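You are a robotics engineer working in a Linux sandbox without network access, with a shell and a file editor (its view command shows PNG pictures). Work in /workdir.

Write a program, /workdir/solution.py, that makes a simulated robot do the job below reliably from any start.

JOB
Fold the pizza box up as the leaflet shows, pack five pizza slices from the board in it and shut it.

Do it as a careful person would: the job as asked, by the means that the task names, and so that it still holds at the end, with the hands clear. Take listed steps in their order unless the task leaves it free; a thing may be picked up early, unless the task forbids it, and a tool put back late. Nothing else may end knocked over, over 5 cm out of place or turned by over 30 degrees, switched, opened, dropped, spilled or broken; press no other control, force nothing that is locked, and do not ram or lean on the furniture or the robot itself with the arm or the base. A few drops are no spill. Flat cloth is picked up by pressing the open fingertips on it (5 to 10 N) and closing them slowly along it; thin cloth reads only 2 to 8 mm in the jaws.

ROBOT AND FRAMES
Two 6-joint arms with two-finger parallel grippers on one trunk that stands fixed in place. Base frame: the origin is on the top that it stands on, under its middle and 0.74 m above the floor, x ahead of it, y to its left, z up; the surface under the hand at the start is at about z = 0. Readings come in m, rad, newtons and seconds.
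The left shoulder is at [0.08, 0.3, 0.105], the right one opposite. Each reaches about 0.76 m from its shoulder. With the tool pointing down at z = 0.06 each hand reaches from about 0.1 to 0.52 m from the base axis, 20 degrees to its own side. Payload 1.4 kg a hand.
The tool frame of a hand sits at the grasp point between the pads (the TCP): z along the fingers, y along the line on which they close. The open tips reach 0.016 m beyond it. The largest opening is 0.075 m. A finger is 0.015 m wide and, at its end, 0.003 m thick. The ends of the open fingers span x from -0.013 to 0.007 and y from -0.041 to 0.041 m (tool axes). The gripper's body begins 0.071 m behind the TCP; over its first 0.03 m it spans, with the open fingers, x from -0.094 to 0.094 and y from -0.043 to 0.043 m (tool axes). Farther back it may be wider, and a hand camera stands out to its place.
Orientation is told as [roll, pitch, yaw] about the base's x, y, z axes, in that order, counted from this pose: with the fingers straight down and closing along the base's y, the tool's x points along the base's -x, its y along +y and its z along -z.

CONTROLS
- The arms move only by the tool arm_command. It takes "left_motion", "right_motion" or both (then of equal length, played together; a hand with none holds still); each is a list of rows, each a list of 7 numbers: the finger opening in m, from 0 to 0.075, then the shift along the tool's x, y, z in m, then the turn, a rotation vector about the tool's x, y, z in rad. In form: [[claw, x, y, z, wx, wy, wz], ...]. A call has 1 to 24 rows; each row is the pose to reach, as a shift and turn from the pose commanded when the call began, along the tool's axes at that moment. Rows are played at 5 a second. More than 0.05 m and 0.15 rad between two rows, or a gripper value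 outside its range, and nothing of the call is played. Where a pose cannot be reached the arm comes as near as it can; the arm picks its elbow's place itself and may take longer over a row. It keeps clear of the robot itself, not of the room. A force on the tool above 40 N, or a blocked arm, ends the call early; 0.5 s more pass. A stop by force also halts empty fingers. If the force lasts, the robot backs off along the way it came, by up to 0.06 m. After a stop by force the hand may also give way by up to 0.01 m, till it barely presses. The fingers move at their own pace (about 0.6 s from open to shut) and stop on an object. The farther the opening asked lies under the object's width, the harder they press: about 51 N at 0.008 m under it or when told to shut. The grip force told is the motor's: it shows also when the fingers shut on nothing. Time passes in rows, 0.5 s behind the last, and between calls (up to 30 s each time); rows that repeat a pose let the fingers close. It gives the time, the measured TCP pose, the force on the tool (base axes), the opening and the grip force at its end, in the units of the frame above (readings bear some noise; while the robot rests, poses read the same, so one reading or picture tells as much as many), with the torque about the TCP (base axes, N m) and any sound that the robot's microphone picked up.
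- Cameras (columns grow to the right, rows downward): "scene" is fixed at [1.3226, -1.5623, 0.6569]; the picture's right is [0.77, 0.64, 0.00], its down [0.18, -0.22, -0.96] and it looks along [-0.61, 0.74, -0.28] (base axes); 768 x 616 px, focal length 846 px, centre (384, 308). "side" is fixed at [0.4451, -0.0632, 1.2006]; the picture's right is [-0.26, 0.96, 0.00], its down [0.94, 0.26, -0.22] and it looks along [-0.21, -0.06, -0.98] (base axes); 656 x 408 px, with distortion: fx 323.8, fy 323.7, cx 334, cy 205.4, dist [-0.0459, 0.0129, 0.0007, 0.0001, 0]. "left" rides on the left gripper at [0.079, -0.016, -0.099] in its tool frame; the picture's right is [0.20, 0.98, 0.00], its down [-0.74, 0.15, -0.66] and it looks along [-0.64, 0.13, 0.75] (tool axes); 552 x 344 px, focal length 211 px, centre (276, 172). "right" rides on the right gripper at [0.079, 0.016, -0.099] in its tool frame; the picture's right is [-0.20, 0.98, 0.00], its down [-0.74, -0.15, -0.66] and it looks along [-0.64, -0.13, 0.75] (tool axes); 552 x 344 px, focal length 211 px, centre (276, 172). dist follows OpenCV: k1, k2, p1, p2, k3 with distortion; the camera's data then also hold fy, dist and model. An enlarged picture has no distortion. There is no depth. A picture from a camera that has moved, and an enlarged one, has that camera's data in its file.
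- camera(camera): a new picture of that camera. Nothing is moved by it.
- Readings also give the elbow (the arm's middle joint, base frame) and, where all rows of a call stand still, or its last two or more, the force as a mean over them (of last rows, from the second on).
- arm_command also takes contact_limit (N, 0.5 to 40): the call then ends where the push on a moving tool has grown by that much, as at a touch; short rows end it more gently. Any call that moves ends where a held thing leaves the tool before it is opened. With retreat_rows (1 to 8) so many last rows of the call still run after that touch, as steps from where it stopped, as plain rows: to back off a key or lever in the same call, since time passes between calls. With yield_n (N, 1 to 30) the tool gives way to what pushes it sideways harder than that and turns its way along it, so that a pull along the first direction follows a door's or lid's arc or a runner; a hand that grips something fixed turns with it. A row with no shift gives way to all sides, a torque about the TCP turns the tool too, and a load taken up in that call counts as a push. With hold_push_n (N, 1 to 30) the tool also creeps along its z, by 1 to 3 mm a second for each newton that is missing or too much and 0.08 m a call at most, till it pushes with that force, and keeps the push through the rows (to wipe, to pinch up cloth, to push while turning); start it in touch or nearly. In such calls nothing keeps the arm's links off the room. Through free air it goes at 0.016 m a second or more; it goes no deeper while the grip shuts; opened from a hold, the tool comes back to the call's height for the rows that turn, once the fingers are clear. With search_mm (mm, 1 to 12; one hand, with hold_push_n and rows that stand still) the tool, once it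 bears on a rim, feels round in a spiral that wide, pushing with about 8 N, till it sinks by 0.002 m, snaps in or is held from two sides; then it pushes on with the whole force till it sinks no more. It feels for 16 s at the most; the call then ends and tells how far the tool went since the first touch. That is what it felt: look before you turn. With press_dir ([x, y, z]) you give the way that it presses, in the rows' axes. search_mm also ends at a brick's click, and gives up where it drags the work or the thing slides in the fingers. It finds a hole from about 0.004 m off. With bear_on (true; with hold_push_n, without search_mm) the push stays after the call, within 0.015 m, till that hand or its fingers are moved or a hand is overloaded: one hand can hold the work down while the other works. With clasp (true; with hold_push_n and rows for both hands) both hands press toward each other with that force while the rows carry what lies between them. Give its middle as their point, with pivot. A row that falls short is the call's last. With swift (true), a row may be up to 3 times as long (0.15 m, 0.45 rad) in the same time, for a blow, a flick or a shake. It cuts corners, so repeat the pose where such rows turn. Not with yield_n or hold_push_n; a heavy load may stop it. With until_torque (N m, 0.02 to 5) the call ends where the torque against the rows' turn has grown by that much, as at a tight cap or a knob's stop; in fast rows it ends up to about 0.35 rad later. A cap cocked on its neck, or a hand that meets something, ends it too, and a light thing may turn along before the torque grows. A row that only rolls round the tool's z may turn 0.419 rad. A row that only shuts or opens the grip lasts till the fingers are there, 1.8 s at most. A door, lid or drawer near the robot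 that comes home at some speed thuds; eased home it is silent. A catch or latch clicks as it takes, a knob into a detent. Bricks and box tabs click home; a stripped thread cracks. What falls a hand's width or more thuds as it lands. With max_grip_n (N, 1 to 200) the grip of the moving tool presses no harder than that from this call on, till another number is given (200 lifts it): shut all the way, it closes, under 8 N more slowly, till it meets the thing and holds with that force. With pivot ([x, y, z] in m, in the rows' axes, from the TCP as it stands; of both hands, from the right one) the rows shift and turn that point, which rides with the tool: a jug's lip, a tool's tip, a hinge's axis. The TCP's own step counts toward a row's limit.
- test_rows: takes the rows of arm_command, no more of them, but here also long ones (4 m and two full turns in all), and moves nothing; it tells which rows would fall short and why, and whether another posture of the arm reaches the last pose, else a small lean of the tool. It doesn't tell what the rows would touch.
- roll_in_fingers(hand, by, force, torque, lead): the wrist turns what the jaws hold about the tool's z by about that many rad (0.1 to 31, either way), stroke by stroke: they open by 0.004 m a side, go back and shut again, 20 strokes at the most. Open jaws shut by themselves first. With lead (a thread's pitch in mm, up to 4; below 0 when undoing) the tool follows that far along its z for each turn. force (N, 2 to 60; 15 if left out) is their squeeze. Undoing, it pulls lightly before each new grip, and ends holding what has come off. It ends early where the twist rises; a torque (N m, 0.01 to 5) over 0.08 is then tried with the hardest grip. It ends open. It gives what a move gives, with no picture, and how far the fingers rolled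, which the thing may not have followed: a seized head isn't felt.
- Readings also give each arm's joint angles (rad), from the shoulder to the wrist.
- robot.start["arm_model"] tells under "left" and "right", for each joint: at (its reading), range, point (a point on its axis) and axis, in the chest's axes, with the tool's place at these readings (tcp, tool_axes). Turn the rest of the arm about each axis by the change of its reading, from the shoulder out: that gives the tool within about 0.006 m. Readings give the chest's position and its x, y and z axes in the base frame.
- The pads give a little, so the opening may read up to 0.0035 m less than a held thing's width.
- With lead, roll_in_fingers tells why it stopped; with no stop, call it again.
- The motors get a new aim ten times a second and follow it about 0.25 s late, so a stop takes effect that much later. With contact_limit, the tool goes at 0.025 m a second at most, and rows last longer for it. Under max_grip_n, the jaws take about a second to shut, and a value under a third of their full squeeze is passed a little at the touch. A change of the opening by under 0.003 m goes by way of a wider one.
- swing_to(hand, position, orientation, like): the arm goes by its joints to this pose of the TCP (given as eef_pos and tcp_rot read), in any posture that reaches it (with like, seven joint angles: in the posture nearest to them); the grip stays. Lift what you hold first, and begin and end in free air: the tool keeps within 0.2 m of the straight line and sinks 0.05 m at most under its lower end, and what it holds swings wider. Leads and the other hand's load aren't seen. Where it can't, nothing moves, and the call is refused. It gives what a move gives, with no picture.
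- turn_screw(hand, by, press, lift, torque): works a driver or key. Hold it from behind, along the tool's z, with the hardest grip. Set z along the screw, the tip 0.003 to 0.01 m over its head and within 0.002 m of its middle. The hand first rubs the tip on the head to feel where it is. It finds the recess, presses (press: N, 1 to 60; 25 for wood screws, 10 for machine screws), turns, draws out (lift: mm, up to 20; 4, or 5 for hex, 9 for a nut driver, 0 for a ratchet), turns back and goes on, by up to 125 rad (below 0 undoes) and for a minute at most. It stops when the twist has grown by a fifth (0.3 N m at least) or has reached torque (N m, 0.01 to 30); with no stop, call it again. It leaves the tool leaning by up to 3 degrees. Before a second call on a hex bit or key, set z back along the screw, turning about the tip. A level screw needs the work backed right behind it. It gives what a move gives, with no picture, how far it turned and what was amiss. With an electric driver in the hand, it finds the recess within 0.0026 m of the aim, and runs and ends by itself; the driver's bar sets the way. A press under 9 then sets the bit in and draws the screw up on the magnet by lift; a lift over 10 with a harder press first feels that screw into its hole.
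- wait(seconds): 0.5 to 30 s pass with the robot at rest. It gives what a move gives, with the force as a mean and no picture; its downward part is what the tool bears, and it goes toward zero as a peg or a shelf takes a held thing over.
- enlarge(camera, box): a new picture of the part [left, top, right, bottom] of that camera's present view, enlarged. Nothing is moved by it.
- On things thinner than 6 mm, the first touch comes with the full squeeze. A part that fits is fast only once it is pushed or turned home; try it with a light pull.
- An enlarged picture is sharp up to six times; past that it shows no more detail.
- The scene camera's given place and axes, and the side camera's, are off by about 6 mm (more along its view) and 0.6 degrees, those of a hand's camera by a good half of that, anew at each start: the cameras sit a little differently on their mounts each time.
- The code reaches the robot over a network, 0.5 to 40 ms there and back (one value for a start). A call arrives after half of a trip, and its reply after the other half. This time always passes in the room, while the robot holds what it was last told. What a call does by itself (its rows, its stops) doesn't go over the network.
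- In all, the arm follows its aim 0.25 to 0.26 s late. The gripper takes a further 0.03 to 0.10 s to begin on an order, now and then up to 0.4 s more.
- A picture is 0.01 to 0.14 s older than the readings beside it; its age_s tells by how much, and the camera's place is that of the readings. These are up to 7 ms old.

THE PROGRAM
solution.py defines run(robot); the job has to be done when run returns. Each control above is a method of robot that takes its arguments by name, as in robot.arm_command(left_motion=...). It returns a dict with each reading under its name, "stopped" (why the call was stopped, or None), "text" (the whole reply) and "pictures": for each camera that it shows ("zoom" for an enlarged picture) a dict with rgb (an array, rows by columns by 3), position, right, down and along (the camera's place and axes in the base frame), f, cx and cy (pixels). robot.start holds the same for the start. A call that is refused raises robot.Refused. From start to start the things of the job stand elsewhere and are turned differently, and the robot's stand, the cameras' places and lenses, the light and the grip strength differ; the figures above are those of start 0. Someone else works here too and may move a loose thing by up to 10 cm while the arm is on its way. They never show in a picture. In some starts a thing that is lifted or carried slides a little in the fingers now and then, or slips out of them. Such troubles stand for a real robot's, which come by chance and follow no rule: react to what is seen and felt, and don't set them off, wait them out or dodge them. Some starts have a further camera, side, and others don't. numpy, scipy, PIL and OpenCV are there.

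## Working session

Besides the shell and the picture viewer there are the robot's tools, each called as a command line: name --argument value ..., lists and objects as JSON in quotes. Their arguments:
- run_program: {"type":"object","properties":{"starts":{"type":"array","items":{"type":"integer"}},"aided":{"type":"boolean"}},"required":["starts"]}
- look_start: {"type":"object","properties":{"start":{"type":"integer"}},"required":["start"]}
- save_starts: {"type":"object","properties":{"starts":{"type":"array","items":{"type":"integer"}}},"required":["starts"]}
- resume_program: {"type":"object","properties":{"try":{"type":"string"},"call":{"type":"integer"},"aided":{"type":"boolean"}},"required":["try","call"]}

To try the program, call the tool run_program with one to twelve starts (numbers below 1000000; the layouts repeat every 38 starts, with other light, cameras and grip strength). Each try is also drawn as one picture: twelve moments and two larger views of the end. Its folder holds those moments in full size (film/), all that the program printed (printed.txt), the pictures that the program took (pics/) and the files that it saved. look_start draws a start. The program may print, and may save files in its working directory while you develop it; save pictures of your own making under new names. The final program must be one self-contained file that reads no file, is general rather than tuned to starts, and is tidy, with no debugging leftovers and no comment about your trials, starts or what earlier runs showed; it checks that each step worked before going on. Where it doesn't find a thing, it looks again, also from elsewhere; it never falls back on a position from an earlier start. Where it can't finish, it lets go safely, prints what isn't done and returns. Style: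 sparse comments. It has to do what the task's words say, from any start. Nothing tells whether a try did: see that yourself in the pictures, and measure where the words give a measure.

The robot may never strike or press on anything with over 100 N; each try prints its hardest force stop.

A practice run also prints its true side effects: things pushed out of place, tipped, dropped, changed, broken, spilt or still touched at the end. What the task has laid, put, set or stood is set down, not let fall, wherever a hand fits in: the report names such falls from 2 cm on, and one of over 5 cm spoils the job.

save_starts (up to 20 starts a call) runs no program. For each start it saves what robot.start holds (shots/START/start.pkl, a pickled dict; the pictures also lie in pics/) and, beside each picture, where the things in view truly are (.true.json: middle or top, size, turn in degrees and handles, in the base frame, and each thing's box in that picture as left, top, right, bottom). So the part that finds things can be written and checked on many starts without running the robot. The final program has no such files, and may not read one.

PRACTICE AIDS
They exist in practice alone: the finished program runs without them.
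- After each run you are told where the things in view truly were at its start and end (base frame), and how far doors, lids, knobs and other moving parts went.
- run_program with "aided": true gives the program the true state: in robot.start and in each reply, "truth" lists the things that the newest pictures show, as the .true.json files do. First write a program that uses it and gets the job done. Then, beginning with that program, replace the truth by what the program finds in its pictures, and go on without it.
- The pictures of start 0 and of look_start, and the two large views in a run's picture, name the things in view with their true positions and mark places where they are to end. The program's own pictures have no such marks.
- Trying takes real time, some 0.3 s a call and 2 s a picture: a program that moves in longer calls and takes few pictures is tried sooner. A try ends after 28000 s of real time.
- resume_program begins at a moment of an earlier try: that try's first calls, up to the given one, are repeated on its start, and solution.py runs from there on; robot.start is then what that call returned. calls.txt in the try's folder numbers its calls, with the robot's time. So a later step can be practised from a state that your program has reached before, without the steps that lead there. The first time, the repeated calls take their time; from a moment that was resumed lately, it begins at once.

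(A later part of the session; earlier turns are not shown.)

```bash
cd /workdir; cat src/jobs.py src/dev.py src/e18.py src/dbg.py
```

```text
OPT = {}


BASE_SPOTS = [(u, v) for u in (-0.045, 0, 0.04) for v in (-0.07, 0, 0.07)]
FLAT_SPOTS = BASE_SPOTS + [(u, v) for u in (-0.18, -0.105, 0.105, 0.155) for v in (-0.06, 0, 0.06)]


def crease_ways(make, name, *options):
    return lambda: [make(name, s, flip, *args) for s in PLACES[kind(name)] for flip in (1, -1) for args in options]


def pry_ways(name, now):
    return crease_ways(lever, name, *[(now, dip) for dip in ((3.3, 2.4, 4.2) if now < 4 else (3.3,))])


def ear_ways(name, side, now, top):
    return lambda: [tuck(name, flip, pitch, side, now, top) for flip in (1, -1) for pitch in (0, 20, -20)]


def front_ways(make, tilts, *args):
    return lambda: [make(s, flip, *args, tilt) for s in PLACES['inner'] for flip in (1, -1) for tilt in tilts]


def slice_ways(berth, picks):
    return lambda: [lay_slice(berth, pitch, flip, hands) for pitch in PITCHES for flip in (1, -1)
                    for hands in [[hand for hand in HANDS if (hand, pitch) in picks]] if hands]


def lid_ways(now):
    return lambda: [raise_lid(wing, flip, now, top, pitches) for wing in ('wing+', 'wing-') for flip, top, pitches in (
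        (1, 85, (0, 45)), (1, 85, (20, 45)), (1, 65, (0, 25)), (1, 65, (-15, 25)), (1, 65, (20, 25)), (-1, 65, (0, 50)), (-1, 65, (20, 50)))]


def shut_ways(now):
    return lambda: [shut_lid(s, flip, now, tilts, lean) for s in (0, 0.05, -0.05) for flip in (1, -1) for tilts in ((25, 25), (25, 0), (12, 0))
                    for lean in (0, 25)]


def coming_jobs(angles, picks=()):
    """What is left to do, in the leaflet's order, with the angles that each job is expected to meet."""
    a, jobs = dict(angles), []

    def add(name, rank, make, busy, hold=None, **after):
        jobs.append(Job(name, rank, a, after, make, busy, hold))
        a.update(after)

    def raise_panel(name, rank, busy, enough, top):
        if a[name] < OPT.get('pried', 24):
            add(('pry', name), rank, pry_ways(name, a[name]), busy, **{name: 38})
        if a[name] < enough:
            add(('press', name), rank, crease_ways(press_over, name, *[(a[name], top, roll) for roll in (32, 40, 48)]), busy, **{name: 85})

    if a['front'] < 80 or a['rim'] + a['inner'] < 165:
        wall = ['front', 'rim', 'inner', 'ear+', 'ear-']
        for s in '+-':
            if max(a['ear' + s], a['heel' + s]) < 25:
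                raise_panel('side' + s, 0, [n + s for n in ('side', 'ear', 'heel')], *OPT.get('side', (75, 172)))
        for name in ('ear+', 'ear-', 'heel+', 'heel-'):
            busy = [n + name[-1] for n in ('side', kind(name))]
            enough, top = OPT.get(kind(name), {'ear': (66, 158), 'heel': (84, 170)}[kind(name)])
            if a[name] < enough:
                add(('tuck', name), 1, ear_ways(name, a['side' + name[-1]], a[name], top + 5 * (a[name] > 60)), busy, FLAT_SPOTS, **{name: 87})
        if a['front'] < 26:
            if a['front'] < 5 and a['rim'] + a['inner'] < OPT.get('curl', 17):
                add(('pry', 'inner'), 2, pry_ways('inner', a['rim'] + a['inner']), wall[:3], rim=22)
            add(('raise', 'front'), 3, front_ways(raise_front, (30, 20), a['front'], a['rim'] + a['inner']), wall, BASE_SPOTS, front=38, rim=25)
        add(('lock', 'front'), 3, front_ways(lock_front, (20, 8), a['front'], a['rim'] + a['inner']), wall, 'side',
            **dict.fromkeys(wall + ['side+', 'side-'], 90))
    if a['lid'] < 30:
        for name in ('wing+', 'wing-'):
            raise_panel(name, 4, [name], *OPT.get('wing', (74, 170)))
        raise_panel('flap', 4, ['flap'], *OPT.get('flap', (70, 165)))
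    top = ['back', 'lid', 'flap', 'wing+', 'wing-']
    if a['back'] + a['lid'] < 12:
        add(('raise', 'lid'), 5, lid_ways(a['back'] + a['lid']), top, BASE_SPOTS, back=25)
    for berth, pick in enumerate(picks, len(BERTHS) - len(picks)):
        jobs.append(Job((f'pack{berth}', 'slice'), 6, a, {}, slice_ways(berth, pick), picks=pick))
    if a['back'] + a['lid'] < 172:
        add(('shut', 'lid'), 7, shut_ways(a['back'] + a['lid']), top + ['front', 'rim', 'inner'], 'wall', back=90, lid=90)
    return jobs


def ready_jobs(jobs):
    first = {}
    for job in jobs:
        if job.rank == jobs[0].rank:
            first.setdefault(job.name[1], job)
    return list(first.values())


import pickle, time
T0 = time.time()
LOG = open('log.txt', 'w')
np.set_printoptions(suppress=True, precision=1, linewidth=200)
SHORT = {'front wall': 'front', 'wall top': 'rim', 'inner wall': 'inner', 'back wall': 'back', 'lid': 'lid', 'lid flap': 'flap',
         'left side': 'side-', 'right side': 'side+', 'left front ear': 'ear-', 'right front ear': 'ear+',
         'left back ear': 'heel-', 'right back ear': 'heel+', 'left lid wing': 'wing-', 'right lid wing': 'wing+'}
TRUTH = dict(folds={}, seen=set(), box=None, slices=[], board=None)
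RECORD = []
OFF = np.zeros(3)


def log(*a):
    print(*a, file=LOG, flush=True)


def note(reply):
    if not reply.get('truth'):
        return
    TRUTH['seen'] = set()
    TRUTH['slices'] = []
    for t in reply['truth']:
        n = t['name'].replace('pizza box ', '')
        if n in SHORT:
            TRUTH['folds'][SHORT[n]] = t['now']; TRUTH['seen'].add(SHORT[n])
        elif n == 'pizza box':
            TRUTH['box'] = t
        elif n == 'pizza slice':
            TRUTH['slices'].append(t)
        elif n == 'board':
            TRUTH['board'] = t


_call = Rig.call


COUNT = [0]
SAID = set()


def _logged(self, name, **args):
    r = _call(self, name, **args)
    COUNT[0] += 1
    note(r)
    if 'left_eef_pos' in r:
        RECORD.append(dict(name=name, args=args, reply={k: v for k, v in r.items() if k not in ('pictures', 'text')}))
    if r.get('stopped'):
        log('   stopped:', r['stopped'][:110])
    for line in r['text'].split('\n'):
        if line.strip() and not line.startswith(('time', 'left_', 'right_', 'chest', 'truth', 'left joints allow', 'right joints allow')) and name not in ('camera', 'enlarge') and line[:40] not in SAID:
            log('   TEXT', line[:250])
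            if 'short' not in line and 'sound' not in line and 'click' not in line:
                SAID.add(line[:40])
    return r


Rig.call = _logged


def true_box():
    b = TRUTH['box']
    return flat_pose(b['centre'][0], b['centre'][1], rad(b['yaw'] - 90))


def show(g, h, tag=''):
    b = TRUTH['box']
    T = g.tool(h); B = g.world.box()
    w = g.now[h + '_width']
    tips = [apply(inv(B) @ T, (0, s * w / 2, TIP)) * 1000 for s in (1, -1)]
    e = np.degrees(rotvec(T[:3, :3] @ g.aim[h].T[:3, :3].T))
    ang = ' '.join(f"{k}={v:.0f}" for k, v in sorted(TRUTH['folds'].items()) if abs(v - SHOWN.get(k, 0)) > 1.5)
    SHOWN.update({k: v for k, v in TRUTH['folds'].items() if abs(v - SHOWN.get(k, 0)) > 1.5})
    f = lambda a: ','.join(f'{x:.0f}' for x in a)
    box = f" box={f(vec(*b['centre']) * 1000)} {b['yaw'] - 90:.0f} t{b['tilt']}" if b else ''
    log(f"{tag} {h[0]} tip={f((tips[0] + tips[1]) / 2)} w={w * 1000:.0f} e={f(e)} F={f(g.now[h + '_force'])} g={g.now[h + '_gripper_force']:.0f}" + (box if box != SHOWN.get('box') else '') + ' ' + ang)
    SHOWN['box'] = box


SHOWN = {}


def true_site():
    b = TRUTH['board'] or dict(centre=np.mean([t['centre'] for t in TRUTH['slices']], 0), yaw=TRUTH['slices'][0]['yaw'])
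    return Site(np.eye(4), vec(1, 1), flat_pose(*b['centre'][:2], rad(b['yaw'])), [true_slice(t) for t in TRUTH['slices']])


def true_slice(t):
    return pose(vec(*t['centre']) - 0.01 * Z, turn(Z, rad(t['yaw'])))


def true_check_box(self, hand):
    w = self.world
    view = self.view(hand)
    before = w.x.copy()
    w.loosen(0.003, 0.015)
    share = w.fit([view])
    b = TRUTH['box']
    err = w.x[:2] - b['centre'][:2] - OFF[:2]
    log('   check', round(share, 2), 'moved', (w.x[:2] - before[:2]) * 1e3, 'err', err * 1e3)
    if np.linalg.norm(err) > 0.012:
        log('   BAD CHECK')
        w.put_box(shifted(true_box(), OFF))
        if np.linalg.norm(w.x[:2] - before[:2]) > 0.015:
            raise Snag('box moved')
    return w.box()


def true_check_slice(self, hand, piece):
    self.view(hand)
    t = min(TRUTH['slices'], key=lambda t: np.linalg.norm(t['centre'][:2] - piece[:2, 3]))
    d = np.linalg.norm(t['centre'][:2] - piece[:2, 3])
    if d > 0.015:
        self.view('scene', piece[:3, 3], 0.3)
        raise Snag(f'slice moved {d:.3f}')
    return shifted(piece, vec(*(t['centre'][:2] - piece[:2, 3]) + OFF[:2], 0))


Hands.check_box, Hands.check_slice = true_check_box, true_check_slice


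def true_angles():
    return {n: TRUTH['folds'].get(n, 0.0) for n in FOLDS}


VIEWS = []
_view = Rig.view


def _kept(self, camera, around=None, half=0.3):
    v = _view(self, camera, around, half)
    VIEWS.append(dict(camera=camera, jpg=cv2.imencode('.jpg', v.rgb, [cv2.IMWRITE_JPEG_QUALITY, 96, cv2.IMWRITE_JPEG_SAMPLING_FACTOR, cv2.IMWRITE_JPEG_SAMPLING_FACTOR_444])[1], f=v.f, centre=v.centre, told=v.told, call=COUNT[0], job=getattr(self, 'job_name', None),
                      reply={k: a for k, a in self.now.items() if k not in ('pictures', 'text')}, x=self.world.x.copy(), P=self.world.P.copy(),
                      truth=pickle.loads(pickle.dumps(TRUTH))))
    return v


Rig.view = _kept


def dump(g):
    pickle.dump(_plain(dict(views=VIEWS, record=RECORD, start=dict(g.robot.start))), open('rec.pkl', 'wb'))
    log(f'real {time.time() - T0:.0f} sim {g.now["time"]:.0f} cpu {time.process_time():.0f}')


def variant(tag, options):
    import os
    for i in range(99):
        try:
            os.close(os.open(f'/tmp/variant_{tag}_{i}', os.O_CREAT | os.O_EXCL))
            break
        except FileExistsError:
            pass
    OPT.update(options[i % len(options)])
    log('variant', i, OPT, os.getcwd())


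def true_look(g, h):
    w = g.world
    view = g.view(h)
    g.view('scene', w.box()[:3, 3] + 0.03 * Z, 0.3)
    if OPT.get('side_view') and 'side' in g.fixed:
        g.view('side', w.box()[:3, 3] + 0.03 * Z, 0.3)
    b = true_box()
    if np.linalg.norm(b[:2, 3] + OFF[:2] - w.x[:2]) > 0.012 or abs(wrap(yaw_of(b) - w.x[2])) > 0.07:
        w.put_box(shifted(b, OFF))
    w.loosen(0.008, 0.04)
    for k, v in true_angles().items():
        w.assume(w.index(k), rad(v), 0.04 if abs(v) > 1 else 0)
    share = w.fit([view])
    b = TRUTH['box']
    if np.linalg.norm(w.x[:2] - b['centre'][:2] - OFF[:2]) > 0.012:
        log('   BAD FIT', (w.x[:2] - b['centre'][:2]) * 1e3)
        w.put_box(shifted(true_box(), OFF))
    ang = ' '.join(f"{k}={v:.0f}" for k, v in sorted(TRUTH['folds'].items()) if abs(v - SHOWN.get(k, 0)) > 1.5)
    SHOWN.update(TRUTH['folds'])
    log('   fit', round(share, 2), 'err', (w.x[:2] - b['centre'][:2] - OFF[:2]) * 1e3, round(deg(wrap(w.x[2] - rad(b['yaw'] - 90))), 1), ' tip= ' + ang)


def true_slices(g):
    g.view('side', g.site.board[:3, 3], 0.6)
    g.site.board = true_site().board
    B = inv(true_box())
    g.site.slices = [true_slice(t) for t in TRUTH['slices'] if np.abs(apply(B, t['centre'])[:2] / (0.09, 0.135)).max() > 1]
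    log('   slices', len(g.site.slices), [(*(apply(B, t['centre']) * 1e3).round().tolist(), round(t['yaw'] - TRUTH['box']['yaw']) % 180) for t in TRUTH['slices']
                      if np.abs(apply(B, t['centre'])[:2] / (0.09, 0.135)).max() <= 1])


_play = Hands.play


def _shown(self, hand, move, box):
    _play(self, hand, move, box)
    show(self, hand, ' ')
    if SNAP and self.job_name[0] in SNAP:
        self.view('scene', box[:3, 3] + 0.04 * Z, 0.25)


Hands.play = _shown
_take = Hands.take_hold


def _taken(self, hand, *a):
    _take(self, hand, *a)
    show(self, hand, '  hold')


Hands.take_hold = _taken
SNAP = set()
SKIP = set()
TRIED = []


def work(g, until=None, most=40):
    h, snags, picks = 'right', 0, None
    for _ in range(most):
        key = [p.tobytes() for p in g.site.slices]
        if not picks or picks[0] != key:
            picks = key, [] if OPT.get('empty') else [g.picks(p) for p in g.site.slices]
        jobs = [j for j in coming_jobs(true_angles(), picks[1]) if j.name not in SKIP]
        if not jobs or jobs[0].name == until or (jobs[0].rank > 3 and true_angles()['inner'] + true_angles()['rim'] < 160):
            return
        if any(n[0] == 'pry' for n in SKIP):
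            log('GIVE UP')
            return
        if g.now['time'] > OPT.get('limit', 1100):
            log('OUT OF TIME')
            return
        t = time.process_time()
        ready = ready_jobs(jobs)
        choice = g.choose(ready)
        try:
            if choice:
                job, h = choice[:2]
                g.job_name = job.name
                TRIED.append(job.name)
                if TRIED.count(job.name) >= {'lock': 2, 'press': 2, 'shut': 3, 'raise': 4, 'tuck': 2}.get(job.name[0], 7):
                    SKIP.add(job.name)
                log(f'# {job.name} {h} cost {choice[2].cost:.1f} call {COUNT[0]} t={g.now["time"]:.0f} cpu {time.process_time() - t:.1f}')
                g.perform(*choice)
                if job.name == ('raise', 'lid'):
                    TRUTH['folds'].update(back=deg(g.world.fold('back')), lid=0)
            else:
                g.job_name = ('drag', 'box')
                h = g.relocate(jobs, ready)
                log(f'# drag {h}', g.world.x[:3] * [1e3, 1e3, 57.3], f'cpu {time.process_time() - t:.1f}')
        except Snag as e:
            log('SNAG', e)
            snags += 1
            g.tries[g.job_name] += 1
            if 'no place' in str(e):
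                SKIP.add(ready[0].name)
            if snags > 6:
                return
            g.view('scene', g.world.box()[:3, 3] + 0.03 * Z, 0.25)
            g.recover()
        true_look(g, h)
        if choice and job.name[0] in ('pry', 'press', 'tuck'):
            names = ['rim', 'inner'] if job.name[1] == 'inner' else [job.name[1]]
            if sum(true_angles()[n] - job.angles[n] for n in names) < 2.5:
                g.tries[job.name] += 1
        if jobs[0].rank in (5, 6):
            true_slices(g)


def _plain(o):
    if isinstance(o, dict):
        return {k: _plain(v) for k, v in o.items()}
    if isinstance(o, (list, tuple)):
        return (list if isinstance(o, list) else tuple)(_plain(v) for v in o)
    return o


def run(robot):
    note(robot.start)
    variant('e27', [dict(), dict(wing=(60, 135), flap=(55, 125), side=(78, 176), side_view=1, nip=20), dict(wing=(70, 155), flap=(66, 145), ear=(66, 150), rate=4.5, late=5),
                    dict(side=(78, 172), heel=(84, 175), stay=60, side_view=1, grip=19)])
    g = Packer(robot)
    w = g.world
    g.site = Site(np.eye(4), vec(1, 1), flat_pose(9, 9, 0), [])
    g.job_name = ('survey', '')
    try:
        views = [View(c, p, robot.start) for c, p in robot.start['pictures'].items()]
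        with contextlib.suppress(Snag):
            g.survey()
        g.view('side')
        g.site = true_site()
        g.site.table, g.site.half = find_table(w, views, g.site.board)
        w.put_box(true_box())
        g.job_name = ('calibrate', '')
        for h in sorted(HANDS, key=lambda h: np.linalg.norm(w.chain[h].base - w.x[:2])):
            with contextlib.suppress(Snag):
                for v in g.calibration_views(h):
                    log('cal', h, round(w.fit([v]), 2), (w.x[:2] - true_box()[:2, 3]) * 1e3, w.x[w.part[h]][:3] * 1e3)
        OFF[:2] = w.x[:2] - true_box()[:2, 3]
        SNAP.update(['shut', 'pack4', 'lock'])
        work(g, None, 70)
    finally:
        dump(g)


def draw(w, view, name):
    im = view.rgb.copy()
    if view.hidden is not None:
        im[..., 1] = np.where(view.hidden > 0, np.minimum(255, im[..., 1].astype(int) + 25), im[..., 1])
    m = w.marks(view)
    for p, c in zip(m['uv'], m['cut']):
        cv2.circle(im, (int(round(p[0] * 4)), int(round(p[1] * 4))), 4, (0, 0, 255) if c else (255, 0, 0), -1, shift=2)
    cv2.imwrite(name, im[..., ::-1])
```

```bash
cd /workdir; cat src/rig.py src/space.py src/body.py src/packer.py src/sight.py
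```

```text
STIFFNESS = vec(200, 220, 220, 13.2, 11, 10)
OPEN = 0.075


class Snag(Exception):
    """A move that did not go as planned."""


def other(hand):
    return HANDS[1 - HANDS.index(hand)]


def tip_pose(point, R, side=0.0):
    """The tool pose that puts the fingertips' middle (or the spot `side` along the tool's y) at the point."""
    return pose(point - R @ vec(0, side, TIP), R)


class Step:
    """One aim of a hand: true tool pose, opening asked, a force to exert at a point, and the opening expected."""

    def __init__(self, T, jaw, force=(0, 0, 0), at=None, span=None):
        self.T, self.jaw, self.span = T, jaw, jaw if span is None else span
        self.at = apply(T, (0, 0, TIP)) if at is None else at
        self.wrench = np.r_[force, np.cross(self.at - T[:3, 3], force)]

    def placed(self, frame):
        return Step(frame @ self.T, self.jaw, frame[:3, :3] @ self.wrench[:3], apply(frame, self.at), self.span)


class Rig:
    """Moves the hands in true coordinates, allowing for the arms' errors and softness."""

    def __init__(self, robot):
        self.robot, self.now = robot, robot.start
        self.lenses = {name: View(name, picture, None) for name, picture in robot.start['pictures'].items()}
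        self.fixed = [name for name in self.lenses if name not in HANDS]
        self.world = World(robot.start)
        self.command, self.aim, self.synced = {}, {}, {}
        self.carrying, self.clicks = None, 0
        for hand in HANDS:
            self.rebase(hand, min(OPEN, self.now[hand + '_width']))

    def call(self, name, **args):
        reply = getattr(self.robot, name)(**args)
        if 'left_eef_pos' in reply:
            self.clicks += sum(line.count('click') for line in reply['text'].splitlines() if line.startswith('heard'))
            self.now = dict(reply, clicks=self.clicks)
        return reply

    def tool(self, hand):
        return self.world.tool(hand, self.now)

    def width(self, hand):
        return self.now[hand + '_width']

    def posture(self, hand, T=None):
        return self.world.chain[hand].joints([self.aim[hand].T if T is None else T])[0][0]

    def balls(self, hand):
        return arm_balls(self.world.chain[hand], self.posture(hand), self.width(hand))

    def rebase(self, hand, jaw):
        self.command[hand], self.aim[hand], self.synced[hand] = read_pose(self.now, hand), Step(self.tool(hand), jaw), False

    def motor_poses(self, hand, steps):
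        chain = self.world.chain[hand]
        out = []
        for step, q in zip(steps, self.world.motor_joints(hand, [s.T for s in steps])):
            if step.wrench.any():
                q = q + chain.jacobian(q).T @ step.wrench / STIFFNESS
            out.append(chain.forward(np.clip(q, chain.range[:, 0] + 0.03, chain.range[:, 1] - 0.03)))
        return out

    def between(self, hand, steps, pace, twist):
        """Fills in rows between the steps, so that none is longer than pace (m) and twist (rad)."""
        out, a = [], self.aim[hand]
        for b in steps:
            jaw = a.jaw if abs(b.jaw - a.jaw) < 0.0032 and b.jaw > 0 else b.jaw
            d, angle = gap(a.T, b.T)
            n = max(1, math.ceil(max(d / pace, angle / twist, np.abs(b.wrench - a.wrench)[:3].max() / 5) - 0.01))
            for s in np.arange(1, n + 1) / n:
                out.append(Step(blend(a.T, b.T, s), jaw))
                out[-1].wrench = a.wrench + s * (b.wrench - a.wrench)
            a = out[-1]
        return out

    def move(self, hand, *steps, pace=0.03, twist=0.145, rest=0, **options):
        rows = self.between(hand, steps, pace, twist)
        rows += rows[-1:] * rest
        todo = list(zip(self.motor_poses(hand, rows), rows))
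        while todo:
            part, last = [], self.command[hand]
            while todo and len(part) < 24:
                T, row = todo[0]
                d, angle = gap(last, T)
                n = math.ceil(max(d / 0.049, angle / 0.149))
                last = blend(last, T, 1 / n) if n > 1 else todo.pop(0)[0]
                part.append((last, row))
            shifts = [inv(self.command[hand]) @ T for T, _ in part]
            motion = [[float(np.clip(row.jaw, 0, OPEN)), *D[:3, 3].tolist(), *rotvec(D[:3, :3]).tolist()]
                      for D, (_, row) in zip(shifts, part)]
            reply = self.call('arm_command', **{hand + '_motion': motion}, **options)
            self.command[hand], self.aim[hand] = part[-1]
            slip = re.search(r'row (\d+).*held thing left', reply['stopped'] or '')
            if slip and self.carrying != hand:
                todo = part[int(slip[1]):] + todo
                self.command = {h: read_pose(self.now, h) for h in HANDS}
            elif reply['stopped'] or any('out of reach' in key for key in reply):
                for h in HANDS if reply['stopped'] else [hand]:
                    self.rebase(h, self.aim[h].jaw)
                raise Snag(reply['stopped'] or 'out of reach')

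    def swing(self, hand, T):
        M = self.motor_poses(hand, [Step(T, 0)])[0]
        like = np.insert(self.posture(hand, M), 2, 0).tolist()
        orientation = Rotation.from_matrix(M[:3, :3] @ DOWN).as_euler('xyz').tolist()
        try:
            reply = self.call('swing_to', hand=hand, position=M[:3, 3].tolist(), orientation=orientation, like=like)
        except self.robot.Refused:
            return
        if reply['stopped']:
            self.rebase(hand, self.aim[hand].jaw)
            raise Snag(reply['stopped'])
        self.command[hand], self.aim[hand], self.synced[hand] = M, Step(T, self.aim[hand].jaw), True

    def feel(self, hand, step, spot, height, stay=0):
        """Touches down with this spot of the tool on something of known height. Gives the error that remains."""
        self.move(hand, Step(shifted(step.T, 0.006 * Z), step.jaw), rest=1)
        free = self.now[hand + '_force'][2]
        for dz in np.arange(0, -0.022, -0.003):
            self.move(hand, Step(shifted(step.T, dz * Z), step.jaw, -7 * Z), pace=0.004, rest=1)
            push = self.now[hand + '_force'][2] - free
            if push > 3.5:
                break
        else:
            raise Snag('nothing under the finger')
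        height -= 0.00015 * push
        self.world.felt(hand, self.now, spot, height, 0.0007)
        here = self.tool(hand)
        self.aim[hand] = Step(here, step.jaw, -7 * Z)
        for force in (10, 14, 18, 22):
            if self.now[hand + '_force'][2] - free < stay:
                self.move(hand, Step(here, step.jaw, -force * Z), rest=1)
        return apply(here, spot)[2] - height

    def view(self, camera, around=None, half=0.3):
        if around is None:
            return View(camera, self.call('camera', camera=camera)['pictures'][camera], self.now)
        whole = self.lenses[camera]
        centre, depth = whole.project(self.world.eye(whole), np.asarray(around, float))
        size = np.minimum(whole.size, whole.size / whole.size[0] * 2 * half * whole.f / depth)
        corner = np.clip(centre - size / 2, 0, whole.size - size)
        box = [int(a) for a in (*corner, *(corner + size))]
        return View(camera, self.call('enlarge', camera=camera, box=box)['pictures']['zoom'], self.now)


# The gripper as balls (x, y, z, radius in tool axes): one closed finger, and the body.
FINGER_BALLS = np.array([(x, y, z, r) for xs, y, z, r in [
    ((1,), 1.5, 12, 4), ((2, -12), 3, 2, 5), ((2, -11, -24), 4, -10, 5.5), ((0, -18, -37), 7, -24, 8), ((-3, -28, -55), 10, -38, 11),
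    ((-5, -42, -80), 12, -50, 12)] for x in xs]) / 1000
BODY_BALLS = np.array([(x, y, -65, 12) for x in (-83, -57, -31, -4) for y in (-36, -12, 12, 36)]
                      + [(-53, 0, z, 44) for z in (-110, -150, -190)] + [(x, 0, -110, 27) for x in (10, 42, 74)]) / 1000
FINGERS = 2 * len(FINGER_BALLS)
HAND_BALLS = np.vstack([FINGER_BALLS, FINGER_BALLS * (1, -1, 1, 1), BODY_BALLS])
SPREAD = np.outer(np.sign(HAND_BALLS[:, 1]) * (np.arange(len(HAND_BALLS)) < FINGERS), (0, 0.5, 0, 0))


def carried(Ts, balls):
    centres = apply(Ts, balls[..., :3])
    return np.concatenate([centres, np.broadcast_to(balls[..., 3:], centres.shape[:-1] + (1,))], -1)


def string_of_balls(capsules, counts, extra=0.0):
    return np.concatenate([np.concatenate([a + (b - a) * s, np.full(a.shape[:-1] + (1,), r + extra)], -1)[..., None, :]
                           for (a, b, r), n in zip(capsules, counts) for s in np.linspace(0, 1, n)], -2)


def hand_balls(Ts, jaw):
    return carried(Ts, HAND_BALLS + np.asarray(jaw)[..., None, None] * SPREAD)


def arm_balls(chain, qs, jaw):
    """Fingers, gripper body and arm, for a stack of postures."""
    arm = string_of_balls(arm_capsules(chain, qs)[2:], (6, 2, 5, 2, 2), 0.006)
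    return np.concatenate([hand_balls(chain.forward(qs), jaw), arm[..., 1:, :]], -2)


class Space:
    """Things to keep clear of: slabs (frame, low corner, high corner) and balls."""

    def __init__(self, slabs=(), balls=None):
        self.slabs = list(slabs)
        balls = np.zeros((0, 4)) if balls is None else balls.reshape(-1, 4)
        self.trees = [(r, spatial.cKDTree(balls[balls[:, 3] == r, :3])) for r in np.unique(balls[:, 3])]

    def clearance(self, balls):
        """The free distance around each ball."""
        centre = balls[..., :3]
        free = np.ones(centre.shape[:-1])
        for T, low, high in self.slabs:
            p = (centre - T[:3, 3]) @ T[:3, :3]
            free = np.minimum(free, np.linalg.norm(np.maximum(np.maximum(low - p, p - high), 0), axis=-1))
        for r, tree in self.trees:
            free = np.minimum(free, tree.query(centre, distance_upper_bound=r + 0.12)[0] - r)
        return free - balls[..., 3]


TABLE_SLAB = (np.eye(4), vec(-2, -2, -1), vec(2, 2, 0))
POST_BALLS = string_of_balls(POST, (2, 16))


def card_slabs(box, folds, without=()):
    return [(box @ T, vec(*PANELS[name]['outline'].min(0), 0), vec(*PANELS[name]['outline'].max(0), THICK))
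            for name, T in panel_frames(folds).items() if name not in without]


def lying(folds):
    return [name for name, T in panel_frames(folds).items() if apply(T, np.insert(PANELS[name]['outline'], 2, 0, 1))[:, 2].max() < 0.008]


def joint_path(postures, step=0.07):
    out = [postures[0][None]]
    for a, b in zip(postures, postures[1:]):
        out.append(np.linspace(a, b, 1 + max(1, math.ceil(np.abs(b - a).max() / step)))[1:])
    return np.vstack(out)


def free_path(chain, space, qa, qb, jaw, load=None):
    """Postures that lead from qa to qb through free air, or None."""
    low, high = chain.range[:, 0] + 0.1, chain.range[:, 1] - 0.1

    def free(qs):
        balls = arm_balls(chain, qs, jaw)
        return space.clearance(balls if load is None else np.concatenate([balls, carried(chain.forward(qs), load)], -2))

    def room(qs):
        return chain.joints(chain.forward(qs))[1].min()

    def raised(q, by):
        up = chain.joints([shifted(chain.forward(q), by * Z)])[0][0]
        return np.clip(np.r_[up[:5], q[5]], low, high)

    def routes():
        rng = np.random.default_rng(1)
        yield []
        for top in (0.08, 0.11, 0.15, 0.2, 0.26):
            yield [raised(q, max(0.0, top - chain.forward(q)[2, 3])) for q in (qa, qb)]
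        for k in range(100):
            middle = np.clip((qa + qb) / 2 + rng.normal(size=6) * (0.2 + k / 100), low, high)
            yield [raised(qa, rng.uniform(0, 0.12)), raised(middle, rng.uniform(0, 0.2)), raised(qb, rng.uniform(0, 0.12))]

    ends, least = free(np.array([qa, qb])) - 0.003, min(0.07, room(np.array([qa, qb])) - 0.02)
    for margin in (0.015, 0.006):
        for route in routes():
            qs = joint_path([qa, *route, qb])
            gone = np.r_[0, np.cumsum(np.abs(np.diff(qs, axis=0)).max(1))][:, None]
            need = np.minimum(margin, np.minimum(ends[0] + margin * gone, ends[1] + margin * (gone[-1] - gone)))
            if room(qs) >= least and (free(qs) >= need).all():
                return [qa, *route, qb]


HANDS = ('left', 'right')
TIP = 0.016
# Convex pieces of one finger, closed, on the tool's +y side, and of the gripper's body (tool axes).
FINGER = [np.array([(x, y, z) for x0, x1, t, z in piece for x in (x0, x1) for y in (0, t)]) / 1000 for piece in (
    [(-4, 6, 3, 16), (-27, 7, 8, -8)], [(-27, 7, 8, -8), (-52, 7, 17, -32)], [(-52, 7, 17, -32), (-92, 7, 24, -43), (-92, 7, 24, -56)])]


def block(lo, hi):
    return np.array([(x, y, z) for x in (lo[0], hi[0]) for y in (lo[1], hi[1]) for z in (lo[2], hi[2])], float)


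RAIL, MOTOR, MOUNT = (block(*corners) for corners in GRIPPER[1:])
POST = [(vec(0, 0, 0.005), vec(0, 0, 0.07), 0.05), (vec(0, 0, 0.07), vec(-0.16, 0, 0.62), 0.025)]


def finger_pieces(opening):
    return [(p + (0, opening / 2, 0)) * (1, s, 1) for p in FINGER for s in (1, -1)]


def arm_capsules(chain, q):
    p = [apply(T, a) for T, a in zip(chain.frames(q), chain.point)]
    wrist = apply(chain.forward(q), chain.wrist)
    return [(p[0] * (1, 1, 0), p[0], 0.042), (p[0], p[1], 0.052), (p[1], p[2], 0.04), (p[2], p[2] + 0.3 * (p[3] - p[2]), 0.078),
            (p[2], p[3], 0.055), (p[3], wrist, 0.045), (wrist, wrist + 1.6 * (p[4] - wrist), 0.042)]


def capsule_hull(a, b, r):
    ball = np.vstack([np.eye(3), -np.eye(3), block(-np.ones(3), np.ones(3)) / 3 ** 0.5]) * r * 1.15
    return np.vstack([a + ball, b + ball])


EYE, GAZE = vec(0.079, 0, -0.099), vec(-0.31, 0, 0.95)
SIGHTS = [(roll, turn(Y, -rad(lean)) @ turn(X, rad(side)) @ turn(Z, rad(roll)) @ DOWN)
          for roll in range(-100, 101, 25) for lean in (-15, 0, 12, 24, 36) for side in (-20, 0, 20)]


class Packer(Hands):
    """Looks, decides what is to do next, does it, and looks again."""

    def peer(self, hand, target, distance, roll=0, tilt=20):
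        """Takes the hand's camera to where it sees the target past the fingers, and gives its picture, or None."""
        w, chain = self.world, self.world.chain[hand]
        facing = turn(Z, math.atan2(*(target[:2] - chain.base)[::-1]))
        options = [(abs(r - roll) / 60 + abs(deg(math.acos(-(R @ GAZE)[2])) - tilt) / 40 + 3 * (k - 1),
                    pose(target - facing @ R @ (k * distance * GAZE + EYE), facing @ R)) for r, R in SIGHTS for k in (1, 1.25, 1.5)]
        cost, Ts = (np.array(a) for a in zip(*options))
        q, room = w.reach(hand, Ts)
        things = Space([TABLE_SLAB] + card_slabs(w.box(), w.folds()) + self.site.slabs(), POST_BALLS)
        for i in [i for i in np.argsort(cost) if room[i] > 0.15][:25]:
            balls = arm_balls(chain, q[i], OPEN)
            free = things.clearance(balls)
            if free.min() > 0.003 and free[:len(HAND_BALLS)].min() > 0.03:
                self.make_room(other(hand), balls)
                if self.route(hand, Step(Ts[i], OPEN)):
                    self.travel(hand, Step(Ts[i], OPEN))
                    return self.view(hand)

    def survey(self):
        views = [self.view(camera, (0.3, y, 0), 0.4) for camera in self.fixed for y in (0.22, -0.22)]
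        for hand, s in zip(HANDS, (1, -1)):
            views += [self.peer(hand, vec(x, s * y, 0), 0.38, s * roll, 30) for x, y, roll in ((0.4, 0.5, 50), (0.42, 0.24, 0), (0.3, 0.05, -75))]
        return [view for view in views if view]

    def calibration_views(self, hand):
        box, base = self.world.box(), self.world.chain[hand].base
        spots = apply(box, [(u, v, 0) for u in (-0.13, 0.08) for v in (-0.09, 0.09)])
        spots = spots[np.argsort(np.abs(np.linalg.norm(spots[:, :2] - base, axis=1) - 0.3))]
        for spot, roll, tilt in zip(spots[[0, 1, 0, 2]], (0, 75, -75, 0), (20, 25, 25, 42)):
            view = self.peer(hand, spot, 0.21, roll, tilt)
            if view:
                yield view

    def recover(self):
        """Opens both hands and backs them off the work."""
        for hand in sorted(HANDS, key=lambda h: h == self.holding):
            T, jaw = self.tool(hand), min(OPEN, self.width(hand) + 0.02)
            if self.space(hand).clearance(self.balls(hand))[:FINGERS].min() < 0.012:
                self.rebase(hand, jaw)
                with contextlib.suppress(Snag):
                    self.move(hand, Step(T, jaw), Step(T, jaw), Step(shifted(T, -0.035 * T[:3, 2] + 0.025 * Z), jaw), max_grip_n=200)
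        self.holding = self.carrying = None


class Plan:
    """A level raster in a frame's x and y, onto which pictures are laid."""

    def __init__(self, frame, low, high, cell, height=0.0):
        self.frame, self.low, self.cell = frame, vec(*low), cell
        self.xy = np.stack(np.meshgrid(*[np.arange(a, b + cell / 2, cell) for a, b in zip(low, high)], indexing='ij'), -1)
        self.points = apply(frame, np.insert(self.xy, 2, height, 2))

    def lay(self, world, view):
        """The log colours of the cells, and which of them are in sight."""
        uv, depth = view.project(world.eye(view), self.points)
        colour = view.sample(view.log, uv)
        seen = ~np.isnan(colour[..., 0]) & (depth > 0.04) & (view.sample(world.robot_mask(view), uv, 1) == 0)
        return np.nan_to_num(colour, nan=4.0), seen


def warmth(colour):
    return colour[..., 0] - colour[..., 2]


def find_table(world, views, board):
    """The rectangle around the robot that is as grey as its top, with the warmer floor outside."""
    plan = Plan(np.eye(4), (-1, -1), (1, 1), 0.008)
    votes, count = np.zeros((2, *plan.xy.shape[:2]))
    near = (np.linalg.norm(plan.xy - (0.1, 0), axis=2) < 0.5)
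    for view in views:
        colour, seen = plan.lay(world, view)
        seen &= (np.linalg.norm(plan.xy, axis=2) < 0.9) & (plan.xy[..., 0] > -0.1) & (outside(board, BOARD, plan.xy) > 0.02)
        if (seen & near).sum() > 50:
            warm = ndimage.median_filter(warmth(colour), 3)
            grey = min(0.25, np.percentile(warm[seen & near], 30))
            weight = seen * (0.4 if view.camera == 'scene' else 1)
            votes, count = votes + weight * np.clip((grey + 0.17 - warm) / 0.1, -1, 1), count + weight
    votes = votes / (count + 0.3) + 0.5 * (outside(board, BOARD, plan.xy) < 0.02)
    middle, best = len(votes) // 2, (-np.inf,)
    for yaw in np.radians(np.arange(-45, 45, 1.5)):
        at = (plan.xy @ turn(Z, yaw)[:2, :2].T - plan.low) / plan.cell
        turned = ndimage.map_coordinates(votes, np.moveaxis(at, 2, 0), order=1)
        edges = np.array([[middle - 12, middle + 12]] * 2)
        for axis in (1, 0) * 3:
            sums = np.cumsum(np.moveaxis(turned, axis, 0)[:, slice(*edges[1 - axis])].sum(1) + 0.01)
            edges[axis] = np.argmin(sums[:middle - 10]) + 1, middle + 11 + np.argmax(sums[middle + 10:])
        best = max(best, (turned[slice(*edges[0]), slice(*edges[1])].sum(), yaw, (edges - 0.5) * plan.cell - 1), key=lambda b: b[0])
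    _, yaw, edges = best
    return flat_pose(0, 0, yaw) @ pose((*edges.mean(1), 0)), np.diff(edges)[:, 0] / 2
```

```bash
cd /workdir; cat src/world.py
```

```text
def nudge(x):
    return pose(x[:3], turn(x[3:6], 1.0))


def read_pose(reply, hand):
    return pose(reply[hand + '_eef_pos'], Rotation.from_euler('xyz', reply[hand + '_tcp_rot']).as_matrix() @ DOWN)


def read_joints(reply, hand):
    return np.array(reply[hand + '_joint angles'])[[0, 1, 3, 4, 5, 6]]


def weight_torques(chain, q):
    F = chain.frames(q)
    p = [apply(T, a) for T, a in zip(F, chain.point)]
    tool = F[-1] @ chain.home
    loads = [(1, 1.3, (p[1] + p[2]) / 2), (2, 0.9, (p[2] + p[3]) / 2), (3, 0.45, p[4]),
             (4, 0.4, apply(tool, (-0.044, 0, -0.16))), (5, 0.6, apply(tool, (-0.035, 0, -0.085)))]
    tau = np.zeros(6)
    for j in range(1, 6):
        arm = sum(m * (c - p[j]) for link, m, c in loads if link >= j)
        a = F[j][:3, :3] @ chain.axis[j]
        tau[j] = 9.81 * (arm[0] * a[1] - arm[1] * a[0])
    return tau


class View:
    """One picture, with the robot's readings at that time."""

    def __init__(self, camera, picture, reply):
        self.camera, self.reply = camera, reply
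        self.rgb = picture['rgb']
        self.f, self.centre = picture['f'], vec(picture['cx'], picture['cy']) - 0.5
        if 'dist' in picture:
            K = np.array([[self.f, 0, self.centre[0]], [0, picture.get('fy', self.f), self.centre[1]], [0, 0, 1]])
            K2 = K.copy()
            K2[1, 1] = self.f
            self.rgb = cv2.undistort(self.rgb, K, np.array(picture['dist'], float), None, K2)
        u, _, vt = np.linalg.svd(np.column_stack([picture['right'], picture['down'], picture['along']]))
        self.told = pose(picture['position'], u @ vt)
        self.log = np.log(self.rgb.astype(np.float32) + 12)
        self.gray = self.log.mean(2)
        self.size = vec(*self.gray.shape[::-1])
        self.slip = np.zeros(6)
        self.hidden = None

    def project(self, eye, points):
        q = (points - eye[:3, 3]) @ eye[:3, :3]
        return q[..., :2] / np.maximum(q[..., 2:], 1e-3) * self.f + self.centre, q[..., 2]

    def within(self, uv, margin=0):
        return ((uv > margin) & (uv < self.size - 1 - margin)).all(-1)

    def sample(self, image, uv, outside=np.nan):
        uv = np.clip(uv, -1e4, 1e4).astype(np.float32)
        return cv2.remap(image, uv[..., 0], uv[..., 1], cv2.INTER_LINEAR, borderValue=(outside,) * 4)


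class World:
    """A running estimate of the box's place and folds, and of the errors of the arms and cameras."""

    ARM = [0.005] * 3 + [0.015] * 3 + [0.015] * 3 + [0.05] * 3 + [0.002, 0.003, 0.006, 0.004] + [0.004] * 2
    LENS = [0.003] * 3 + [0.005] * 3
    FIXED = [0.01] * 3 + [0.012] * 3
    SLIP = vec(0.0005, 0.0005, 0.0005, 0.002, 0.002, 0.002)

    def __init__(self, start):
        self.chain = {h: Chain(start, h) for h in HANDS}
        parts = {'box': [0.0] * 6, 'folds': [0.0] * len(FOLDS), 'scene': self.FIXED, 'side': self.FIXED}
        for h in HANDS:
            parts[h + ' arm'], parts[h] = self.ARM, self.LENS
        ends = np.cumsum([len(p) for p in parts.values()])
        self.part = {k: np.arange(e - len(p), e) for (k, p), e in zip(parts.items(), ends)}
        self.x = np.zeros(ends[-1])
        self.P = np.diag(np.concatenate(list(parts.values())) ** 2)

    def box(self, x=None):
        b = (self.x if x is None else x)[self.part['box']]
        return flat_pose(b[0], b[1], b[2]) @ nudge([0, 0, b[3], b[4], b[5], 0])

    def folds(self, x=None):
        return dict(zip(FOLDS, (self.x if x is None else x)[self.part['folds']]))

    def fold(self, name):
        return self.x[self.index(name)]

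    def index(self, name):
        return self.part['folds'][FOLDS.index(name)]

    def assume(self, i, value, spread):
        self.x[i] = value
        self.P[i, :] = self.P[:, i] = 0
        self.P[i, i] = np.square(spread)

    def put_box(self, T, shift=0.01, twist=0.03):
        self.assume(self.part['box'], [T[0, 3], T[1, 3], yaw_of(T), 0, 0, 0], [shift, shift, twist, 0, 0, 0])

    def loosen(self, shift, twist):
        i = self.part['box'][:3]
        self.P[i, i] += np.square([shift, shift, twist])

    def joint_error(self, hand, tau, x):
        e = x[self.part[hand + ' arm']]
        d = e[6:12].copy()
        d[1:5] += e[12:16] * (tau[1:5] - (6, 3.5, 0, 0))
        d[3:5] += e[16:18] * np.tanh(tau[3:5] / 0.05)
        return d

    def tool(self, hand, reply, x=None, tau=None):
        """Where the tool truly is at these readings."""
        x = self.x if x is None else x
        chain, q = self.chain[hand], read_joints(reply, hand)
        tau = weight_torques(chain, q) if tau is None else tau
        true = nudge(x[self.part[hand + ' arm']]) @ chain.forward(q + self.joint_error(hand, tau, x))
        return true @ inv(chain.forward(q)) @ read_pose(reply, hand)

    def felt(self, hand, reply, spot, height, spread):
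        """Takes in that this spot of the tool bears on something of known height."""
        z = apply(self.tool(hand, reply), spot)[2]
        J = np.zeros(len(self.x))
        for i in self.part[hand + ' arm']:
            x = self.x.copy()
            x[i] += 1e-5
            J[i] = (apply(self.tool(hand, reply, x), spot)[2] - z) / 1e-5
        gain = self.P @ J / (J @ self.P @ J + spread ** 2)
        self.x = self.x + gain * (height - z)
        self.P = self.P - np.outer(gain, J @ self.P)

    def motor_joints(self, hand, Ts):
        """The joint readings at which the tool truly is at these poses."""
        chain = self.chain[hand]
        q = chain.joints(inv(nudge(self.x[self.part[hand + ' arm']])) @ np.asarray(Ts))[0]
        return np.array([a - self.joint_error(hand, weight_torques(chain, a), self.x) for a in q])

    def reach(self, hand, Ts):
        """The posture at each of these true poses, and the room that the arm has there."""
        error = self.joint_error(hand, vec(0, 6, 3.5, 0, 0, 0), self.x)
        q, room = self.chain[hand].joints(Ts, error)
        return q + error, room

    def eye(self, view, x=None, slip=None):
        x = self.x if x is None else x
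        slip = view.slip if slip is None else slip
        error = nudge(x[self.part[view.camera]])
        if view.camera not in HANDS:
            return view.told @ error @ nudge(slip * 0.2)
        mount = inv(read_pose(view.reply, view.camera)) @ view.told
        return self.tool(view.camera, view.reply, x) @ nudge(slip) @ mount @ error

    def robot_mask(self, view):
        if view.hidden is None:
            view.hidden = self.draw_robot(view)
        return view.hidden

    def draw_robot(self, view):
        eye = self.eye(view)
        hulls = [capsule_hull(*c) for c in POST]
        for h in HANDS:
            tool = self.tool(h, view.reply)
            pieces = finger_pieces(view.reply[h + '_width']) + [RAIL]
            capsules = arm_capsules(self.chain[h], read_joints(view.reply, h))
            if h == view.camera:
                capsules = capsules[:3]
            else:
                pieces += [MOTOR, MOUNT]
            hulls += [apply(tool, p) for p in pieces] + [capsule_hull(*c) for c in capsules]
        mask = np.zeros(view.gray.shape, np.uint8)
        for points in hulls:
            depth = (points - eye[:3, 3]) @ eye[:3, 2] - 0.02
            front, behind = np.nonzero(depth > 0)[0], np.nonzero(depth <= 0)[0]
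            if not len(front):
                continue
            cuts = [points[i] + (points[j] - points[i]) * depth[i] / (depth[i] - depth[j]) for i in front for j in behind]
            uv = view.project(eye, np.array(list(points[front]) + cuts))[0]
            cv2.fillConvexPoly(mask, cv2.convexHull(np.clip(uv, -2e4, 2e4).astype(np.int32)), 1)
        return cv2.dilate(mask, np.ones((7, 7), np.uint8)).astype(np.float32)

    def frames(self, x=None):
        box = self.box(x)
        return np.array([box @ T for T in panel_frames(self.folds(x)).values()])

    def marks(self, view, x=None):
        """The edge points that this view should show."""
        x = self.x if x is None else x
        eye, frames = self.eye(view, x), self.frames(x)
        local = np.einsum('pji,pj->pi', frames[:, :3, :3], eye[:3, 3] - frames[:, :3, 3])
        seen_from = local[MARK_PANEL]
        upper = seen_from[:, 2] > THICK / 2
        place = np.column_stack([MARK_XY, np.where(upper, THICK, 0.0)])
        ray = seen_from - place
        length = np.linalg.norm(ray, axis=1)
        R = frames[MARK_PANEL, :3, :3]
        points = np.einsum('nij,nj->ni', R, place) + frames[MARK_PANEL, :3, 3]
        angle = np.abs(x[self.part['folds']])[MARK_FOLD]
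        crease = MARK_FOLD >= 0
        ridge = crease & (angle < 0.2)
        keep = ~crease | (ridge & upper & (MARK_PANEL == MARK_FOLD + 1)) | (crease & ~upper & (angle > 0.9))
        keep &= np.abs(ray[:, 2]) > 0.1 * length
        uv, depth = view.project(eye, points)
        keep &= (depth > 0.03) & view.within(uv, -20)
        index = np.nonzero(keep)[0]
        clear = np.ones(len(index), bool)
        for i, name in enumerate(NAMES):
            p = (points[index] - frames[i, :3, 3]) @ frames[i, :3, :3]
            a, b = p[:, 2] - THICK / 2, local[i, 2] - THICK / 2
            through = np.nonzero((a * b < 0) & (MARK_PANEL[index] != i))[0]
            s = (a[through] / (a[through] - b))[:, None]
            clear[through[inside(PANELS[name]['outline'], p[through, :2] * (1 - s) + local[i, :2] * s)]] = False
        index = index[clear]
        out = np.einsum('nij,nj->ni', R[index, :, :2], MARK_NORMAL[index])
        along = view.project(eye, points[index] + 0.001 * np.cross(R[index, :, 2], out))[0] - uv[index]
        across = view.project(eye, points[index] + 0.001 * out)[0] - uv[index]
        scale = np.linalg.norm(along, axis=1) + 1e-9
        normal = along[:, ::-1] * (1, -1) / scale[:, None]
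        width = (across * normal).sum(1)
        band = (ray[index, :2] * MARK_NORMAL[index]).sum(1) / length[index] * THICK * view.f / depth[index]
        return dict(index=index, place=place[index], uv=uv[index], normal=normal * np.sign(width)[:, None], width=np.abs(width),
                    weight=np.minimum(1, scale), ridge=ridge[index], cut=~crease[index], band=band)

    def evidence(self, view, m, reach):
        """How much each place across each mark looks like that edge, in half pixels; and where it can't be seen."""
        pad = 24
        steps = np.arange(-2 * reach - pad, 2 * reach + pad + 1) / 2
        line = m['uv'][:, None] + m['normal'][:, None] * steps[:, None]
        along = m['normal'][:, None, ::-1] * (1, -1)
        profile = np.mean([view.sample(view.gray, line + k * along) for k in (-2, 0, 2)], 0)
        blind = ndimage.maximum_filter1d(np.isnan(profile) | (view.sample(self.robot_mask(view), line, 1) > 0), 7)
        profile = np.nan_to_num(profile, nan=4.0)
        slope = 2 * ndimage.gaussian_filter1d(profile, 1.5, order=1)
        rising = np.where(m['cut'] & (m['band'] > 1), 0.0, np.where(m['cut'], 0.6, 0.8))[:, None]
        strength = np.maximum(np.tanh(-slope / 0.09), rising * np.tanh(slope / 0.09)) ** 2
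        peak = np.abs(slope)
        for sigma, rows in ((2.5, m['width'] < 0.9), (4.5, (m['width'] >= 0.9) & (m['width'] < 1.6)), (7.0, m['width'] >= 1.6)):
            rows = rows & m['ridge']
            dip = ndimage.gaussian_filter1d(profile[rows] - profile[rows].mean(1, keepdims=True), sigma, order=2) * sigma ** 2
            even = np.abs(ndimage.gaussian_filter1d(profile[rows], sigma, order=1) * sigma) < 0.04
            strength[rows] = 0.5 * np.tanh(np.maximum(dip, 0) / 0.02) ** 2 * (dip < 0.07) * even
            peak[rows] = dip
        strength *= (peak >= np.roll(peak, 1, 1)) & (peak > np.roll(peak, -1, 1)) & ~blind
        return strength[:, pad:-pad], blind[:, pad:-pad]

    def slopes(self, view, m):
        """How far each mark moves across its edge per unit of each unknown, and of the view's own slip."""
        def pixels(frames, eye):
            T = frames[MARK_PANEL[m['index']]]
            points = np.einsum('nij,nj->ni', T[:, :3, :3], m['place']) + T[:, :3, 3]
            return (view.project(eye, points)[0] * m['normal']).sum(1)

        frames, eye = self.frames(), self.eye(view)
        now = pixels(frames, eye)
        J = np.zeros((len(now), len(self.x) + 6))
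        shape = np.r_[self.part['box'], self.part['folds']]
        for i in np.r_[shape, self.part[view.camera], self.part.get(view.camera + ' arm', [])].astype(int):
            if self.P[i, i] > 0:
                x = self.x.copy()
                x[i] += 1e-5
                J[:, i] = ((pixels(self.frames(x), eye) if i in shape else pixels(frames, self.eye(view, x))) - now) / 1e-5
        for i, d in enumerate(np.eye(6)):
            J[:, len(self.x) + i] = (pixels(frames, self.eye(view, slip=view.slip + 1e-5 * d)) - now) / 1e-5
        return J

    def fit(self, views):
        """Moves the estimate to where the pictures show the card's edges. Gives the share of them found."""
        n, x0 = len(self.x), self.x.copy()
        value, basis = np.linalg.eigh(self.P)
        root = linalg.block_diag((basis * np.sqrt(np.maximum(value, 0)))[:, value > 1e-14], *[np.diag(self.SLIP)] * len(views))
        z = np.zeros(root.shape[1])
        rng = np.random.default_rng(0)
        for stage, most in enumerate((70, 12, 5)):
            sets = [(k, v, m) for k, v in enumerate(views) for m in [self.marks(v)] if len(m['index']) > 5]
            if not sets:
                self.x = x0
                return 0.0
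            rows = []
            for k, v, m in sets:
                J = self.slopes(v, m)
                rows.append(J[:, :n] @ root[:n] + J[:, n:] @ root[n + 6 * k:n + 6 * k + 6])
            A = np.vstack(rows)
            spread = np.percentile(np.linalg.norm(A, axis=1), 90)
            reach = int(np.clip(3 * spread, 5, most))
            strength, blind = (np.vstack(a) for a in zip(*[self.evidence(v, m, reach) for _, v, m in sets]))
            weight = np.concatenate([m['weight'] for _, _, m in sets])
            u, s, vt = np.linalg.svd(A, full_matrices=False)
            vt = vt[s > 0.05]
            tries = 1 if stage == 2 else int(np.clip(2 * reach, 8, 120))
            start = rng.normal(size=(tries, len(vt))) * min(0.9, reach / spread / 3)
            start[0] = 0
            step, H, found, at = self.climb(A @ vt.T, strength, weight, reach, vt @ z, start)
            z = z + vt.T @ step
            self.x = x0 + root[:n] @ z
            for k, v in enumerate(views):
                v.slip = root[n + 6 * k:n + 6 * k + 6] @ z
        weight = weight * ~blind[np.arange(len(at)), at] * np.concatenate([m['cut'] for _, _, m in sets])
        share = (weight * found).sum() / (weight.sum() + 5)
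        if share < 0.3:
            self.x = x0
            for v in views:
                v.slip = np.zeros(6)
        else:
            gain = root[:n] @ vt.T
            self.P = self.P - gain @ (np.eye(len(H)) - np.linalg.inv(H)) @ gain.T
        return share

    @staticmethod
    def climb(A, strength, weight, reach, z, steps):
        places = np.arange(-2 * reach, 2 * reach + 1) / 2
        rows = np.arange(len(A))
        for blur in np.geomspace(max(1.2, reach / 5), 0.9 if reach < 8 else 1.5, 4):
            kernel = np.exp(-0.5 * (np.arange(-int(6 * blur), int(6 * blur) + 1) / 2 / blur) ** 2)
            mass = ndimage.correlate1d(strength, kernel, mode='constant')
            moment = ndimage.correlate1d(strength * places, kernel, mode='constant')
            for _ in range(4):
                at = np.clip(np.round(2 * (steps @ A.T + reach)).astype(int), 0, len(places) - 1)
                a = mass[rows, at]
                pull = weight * a / (a + 0.15) * 0.25 / blur ** 2
                H = (A.T * pull[:, None].astype(np.float32)) @ A + np.eye(A.shape[1])
                steps = np.linalg.solve(H, ((pull * moment[rows, at] / (a + 1e-9)) @ A - z)[..., None])[..., 0]
            score = 0.5 * (weight * np.minimum(a, 1)).sum(1) - 0.5 * ((z + steps) ** 2).sum(1)
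            order = np.argsort(-score)[:max(3, len(steps) // 2)]
            steps = steps[order]
        best = order[0]
        return steps[0], H[best], np.minimum(a[best], 1), at[best]
```

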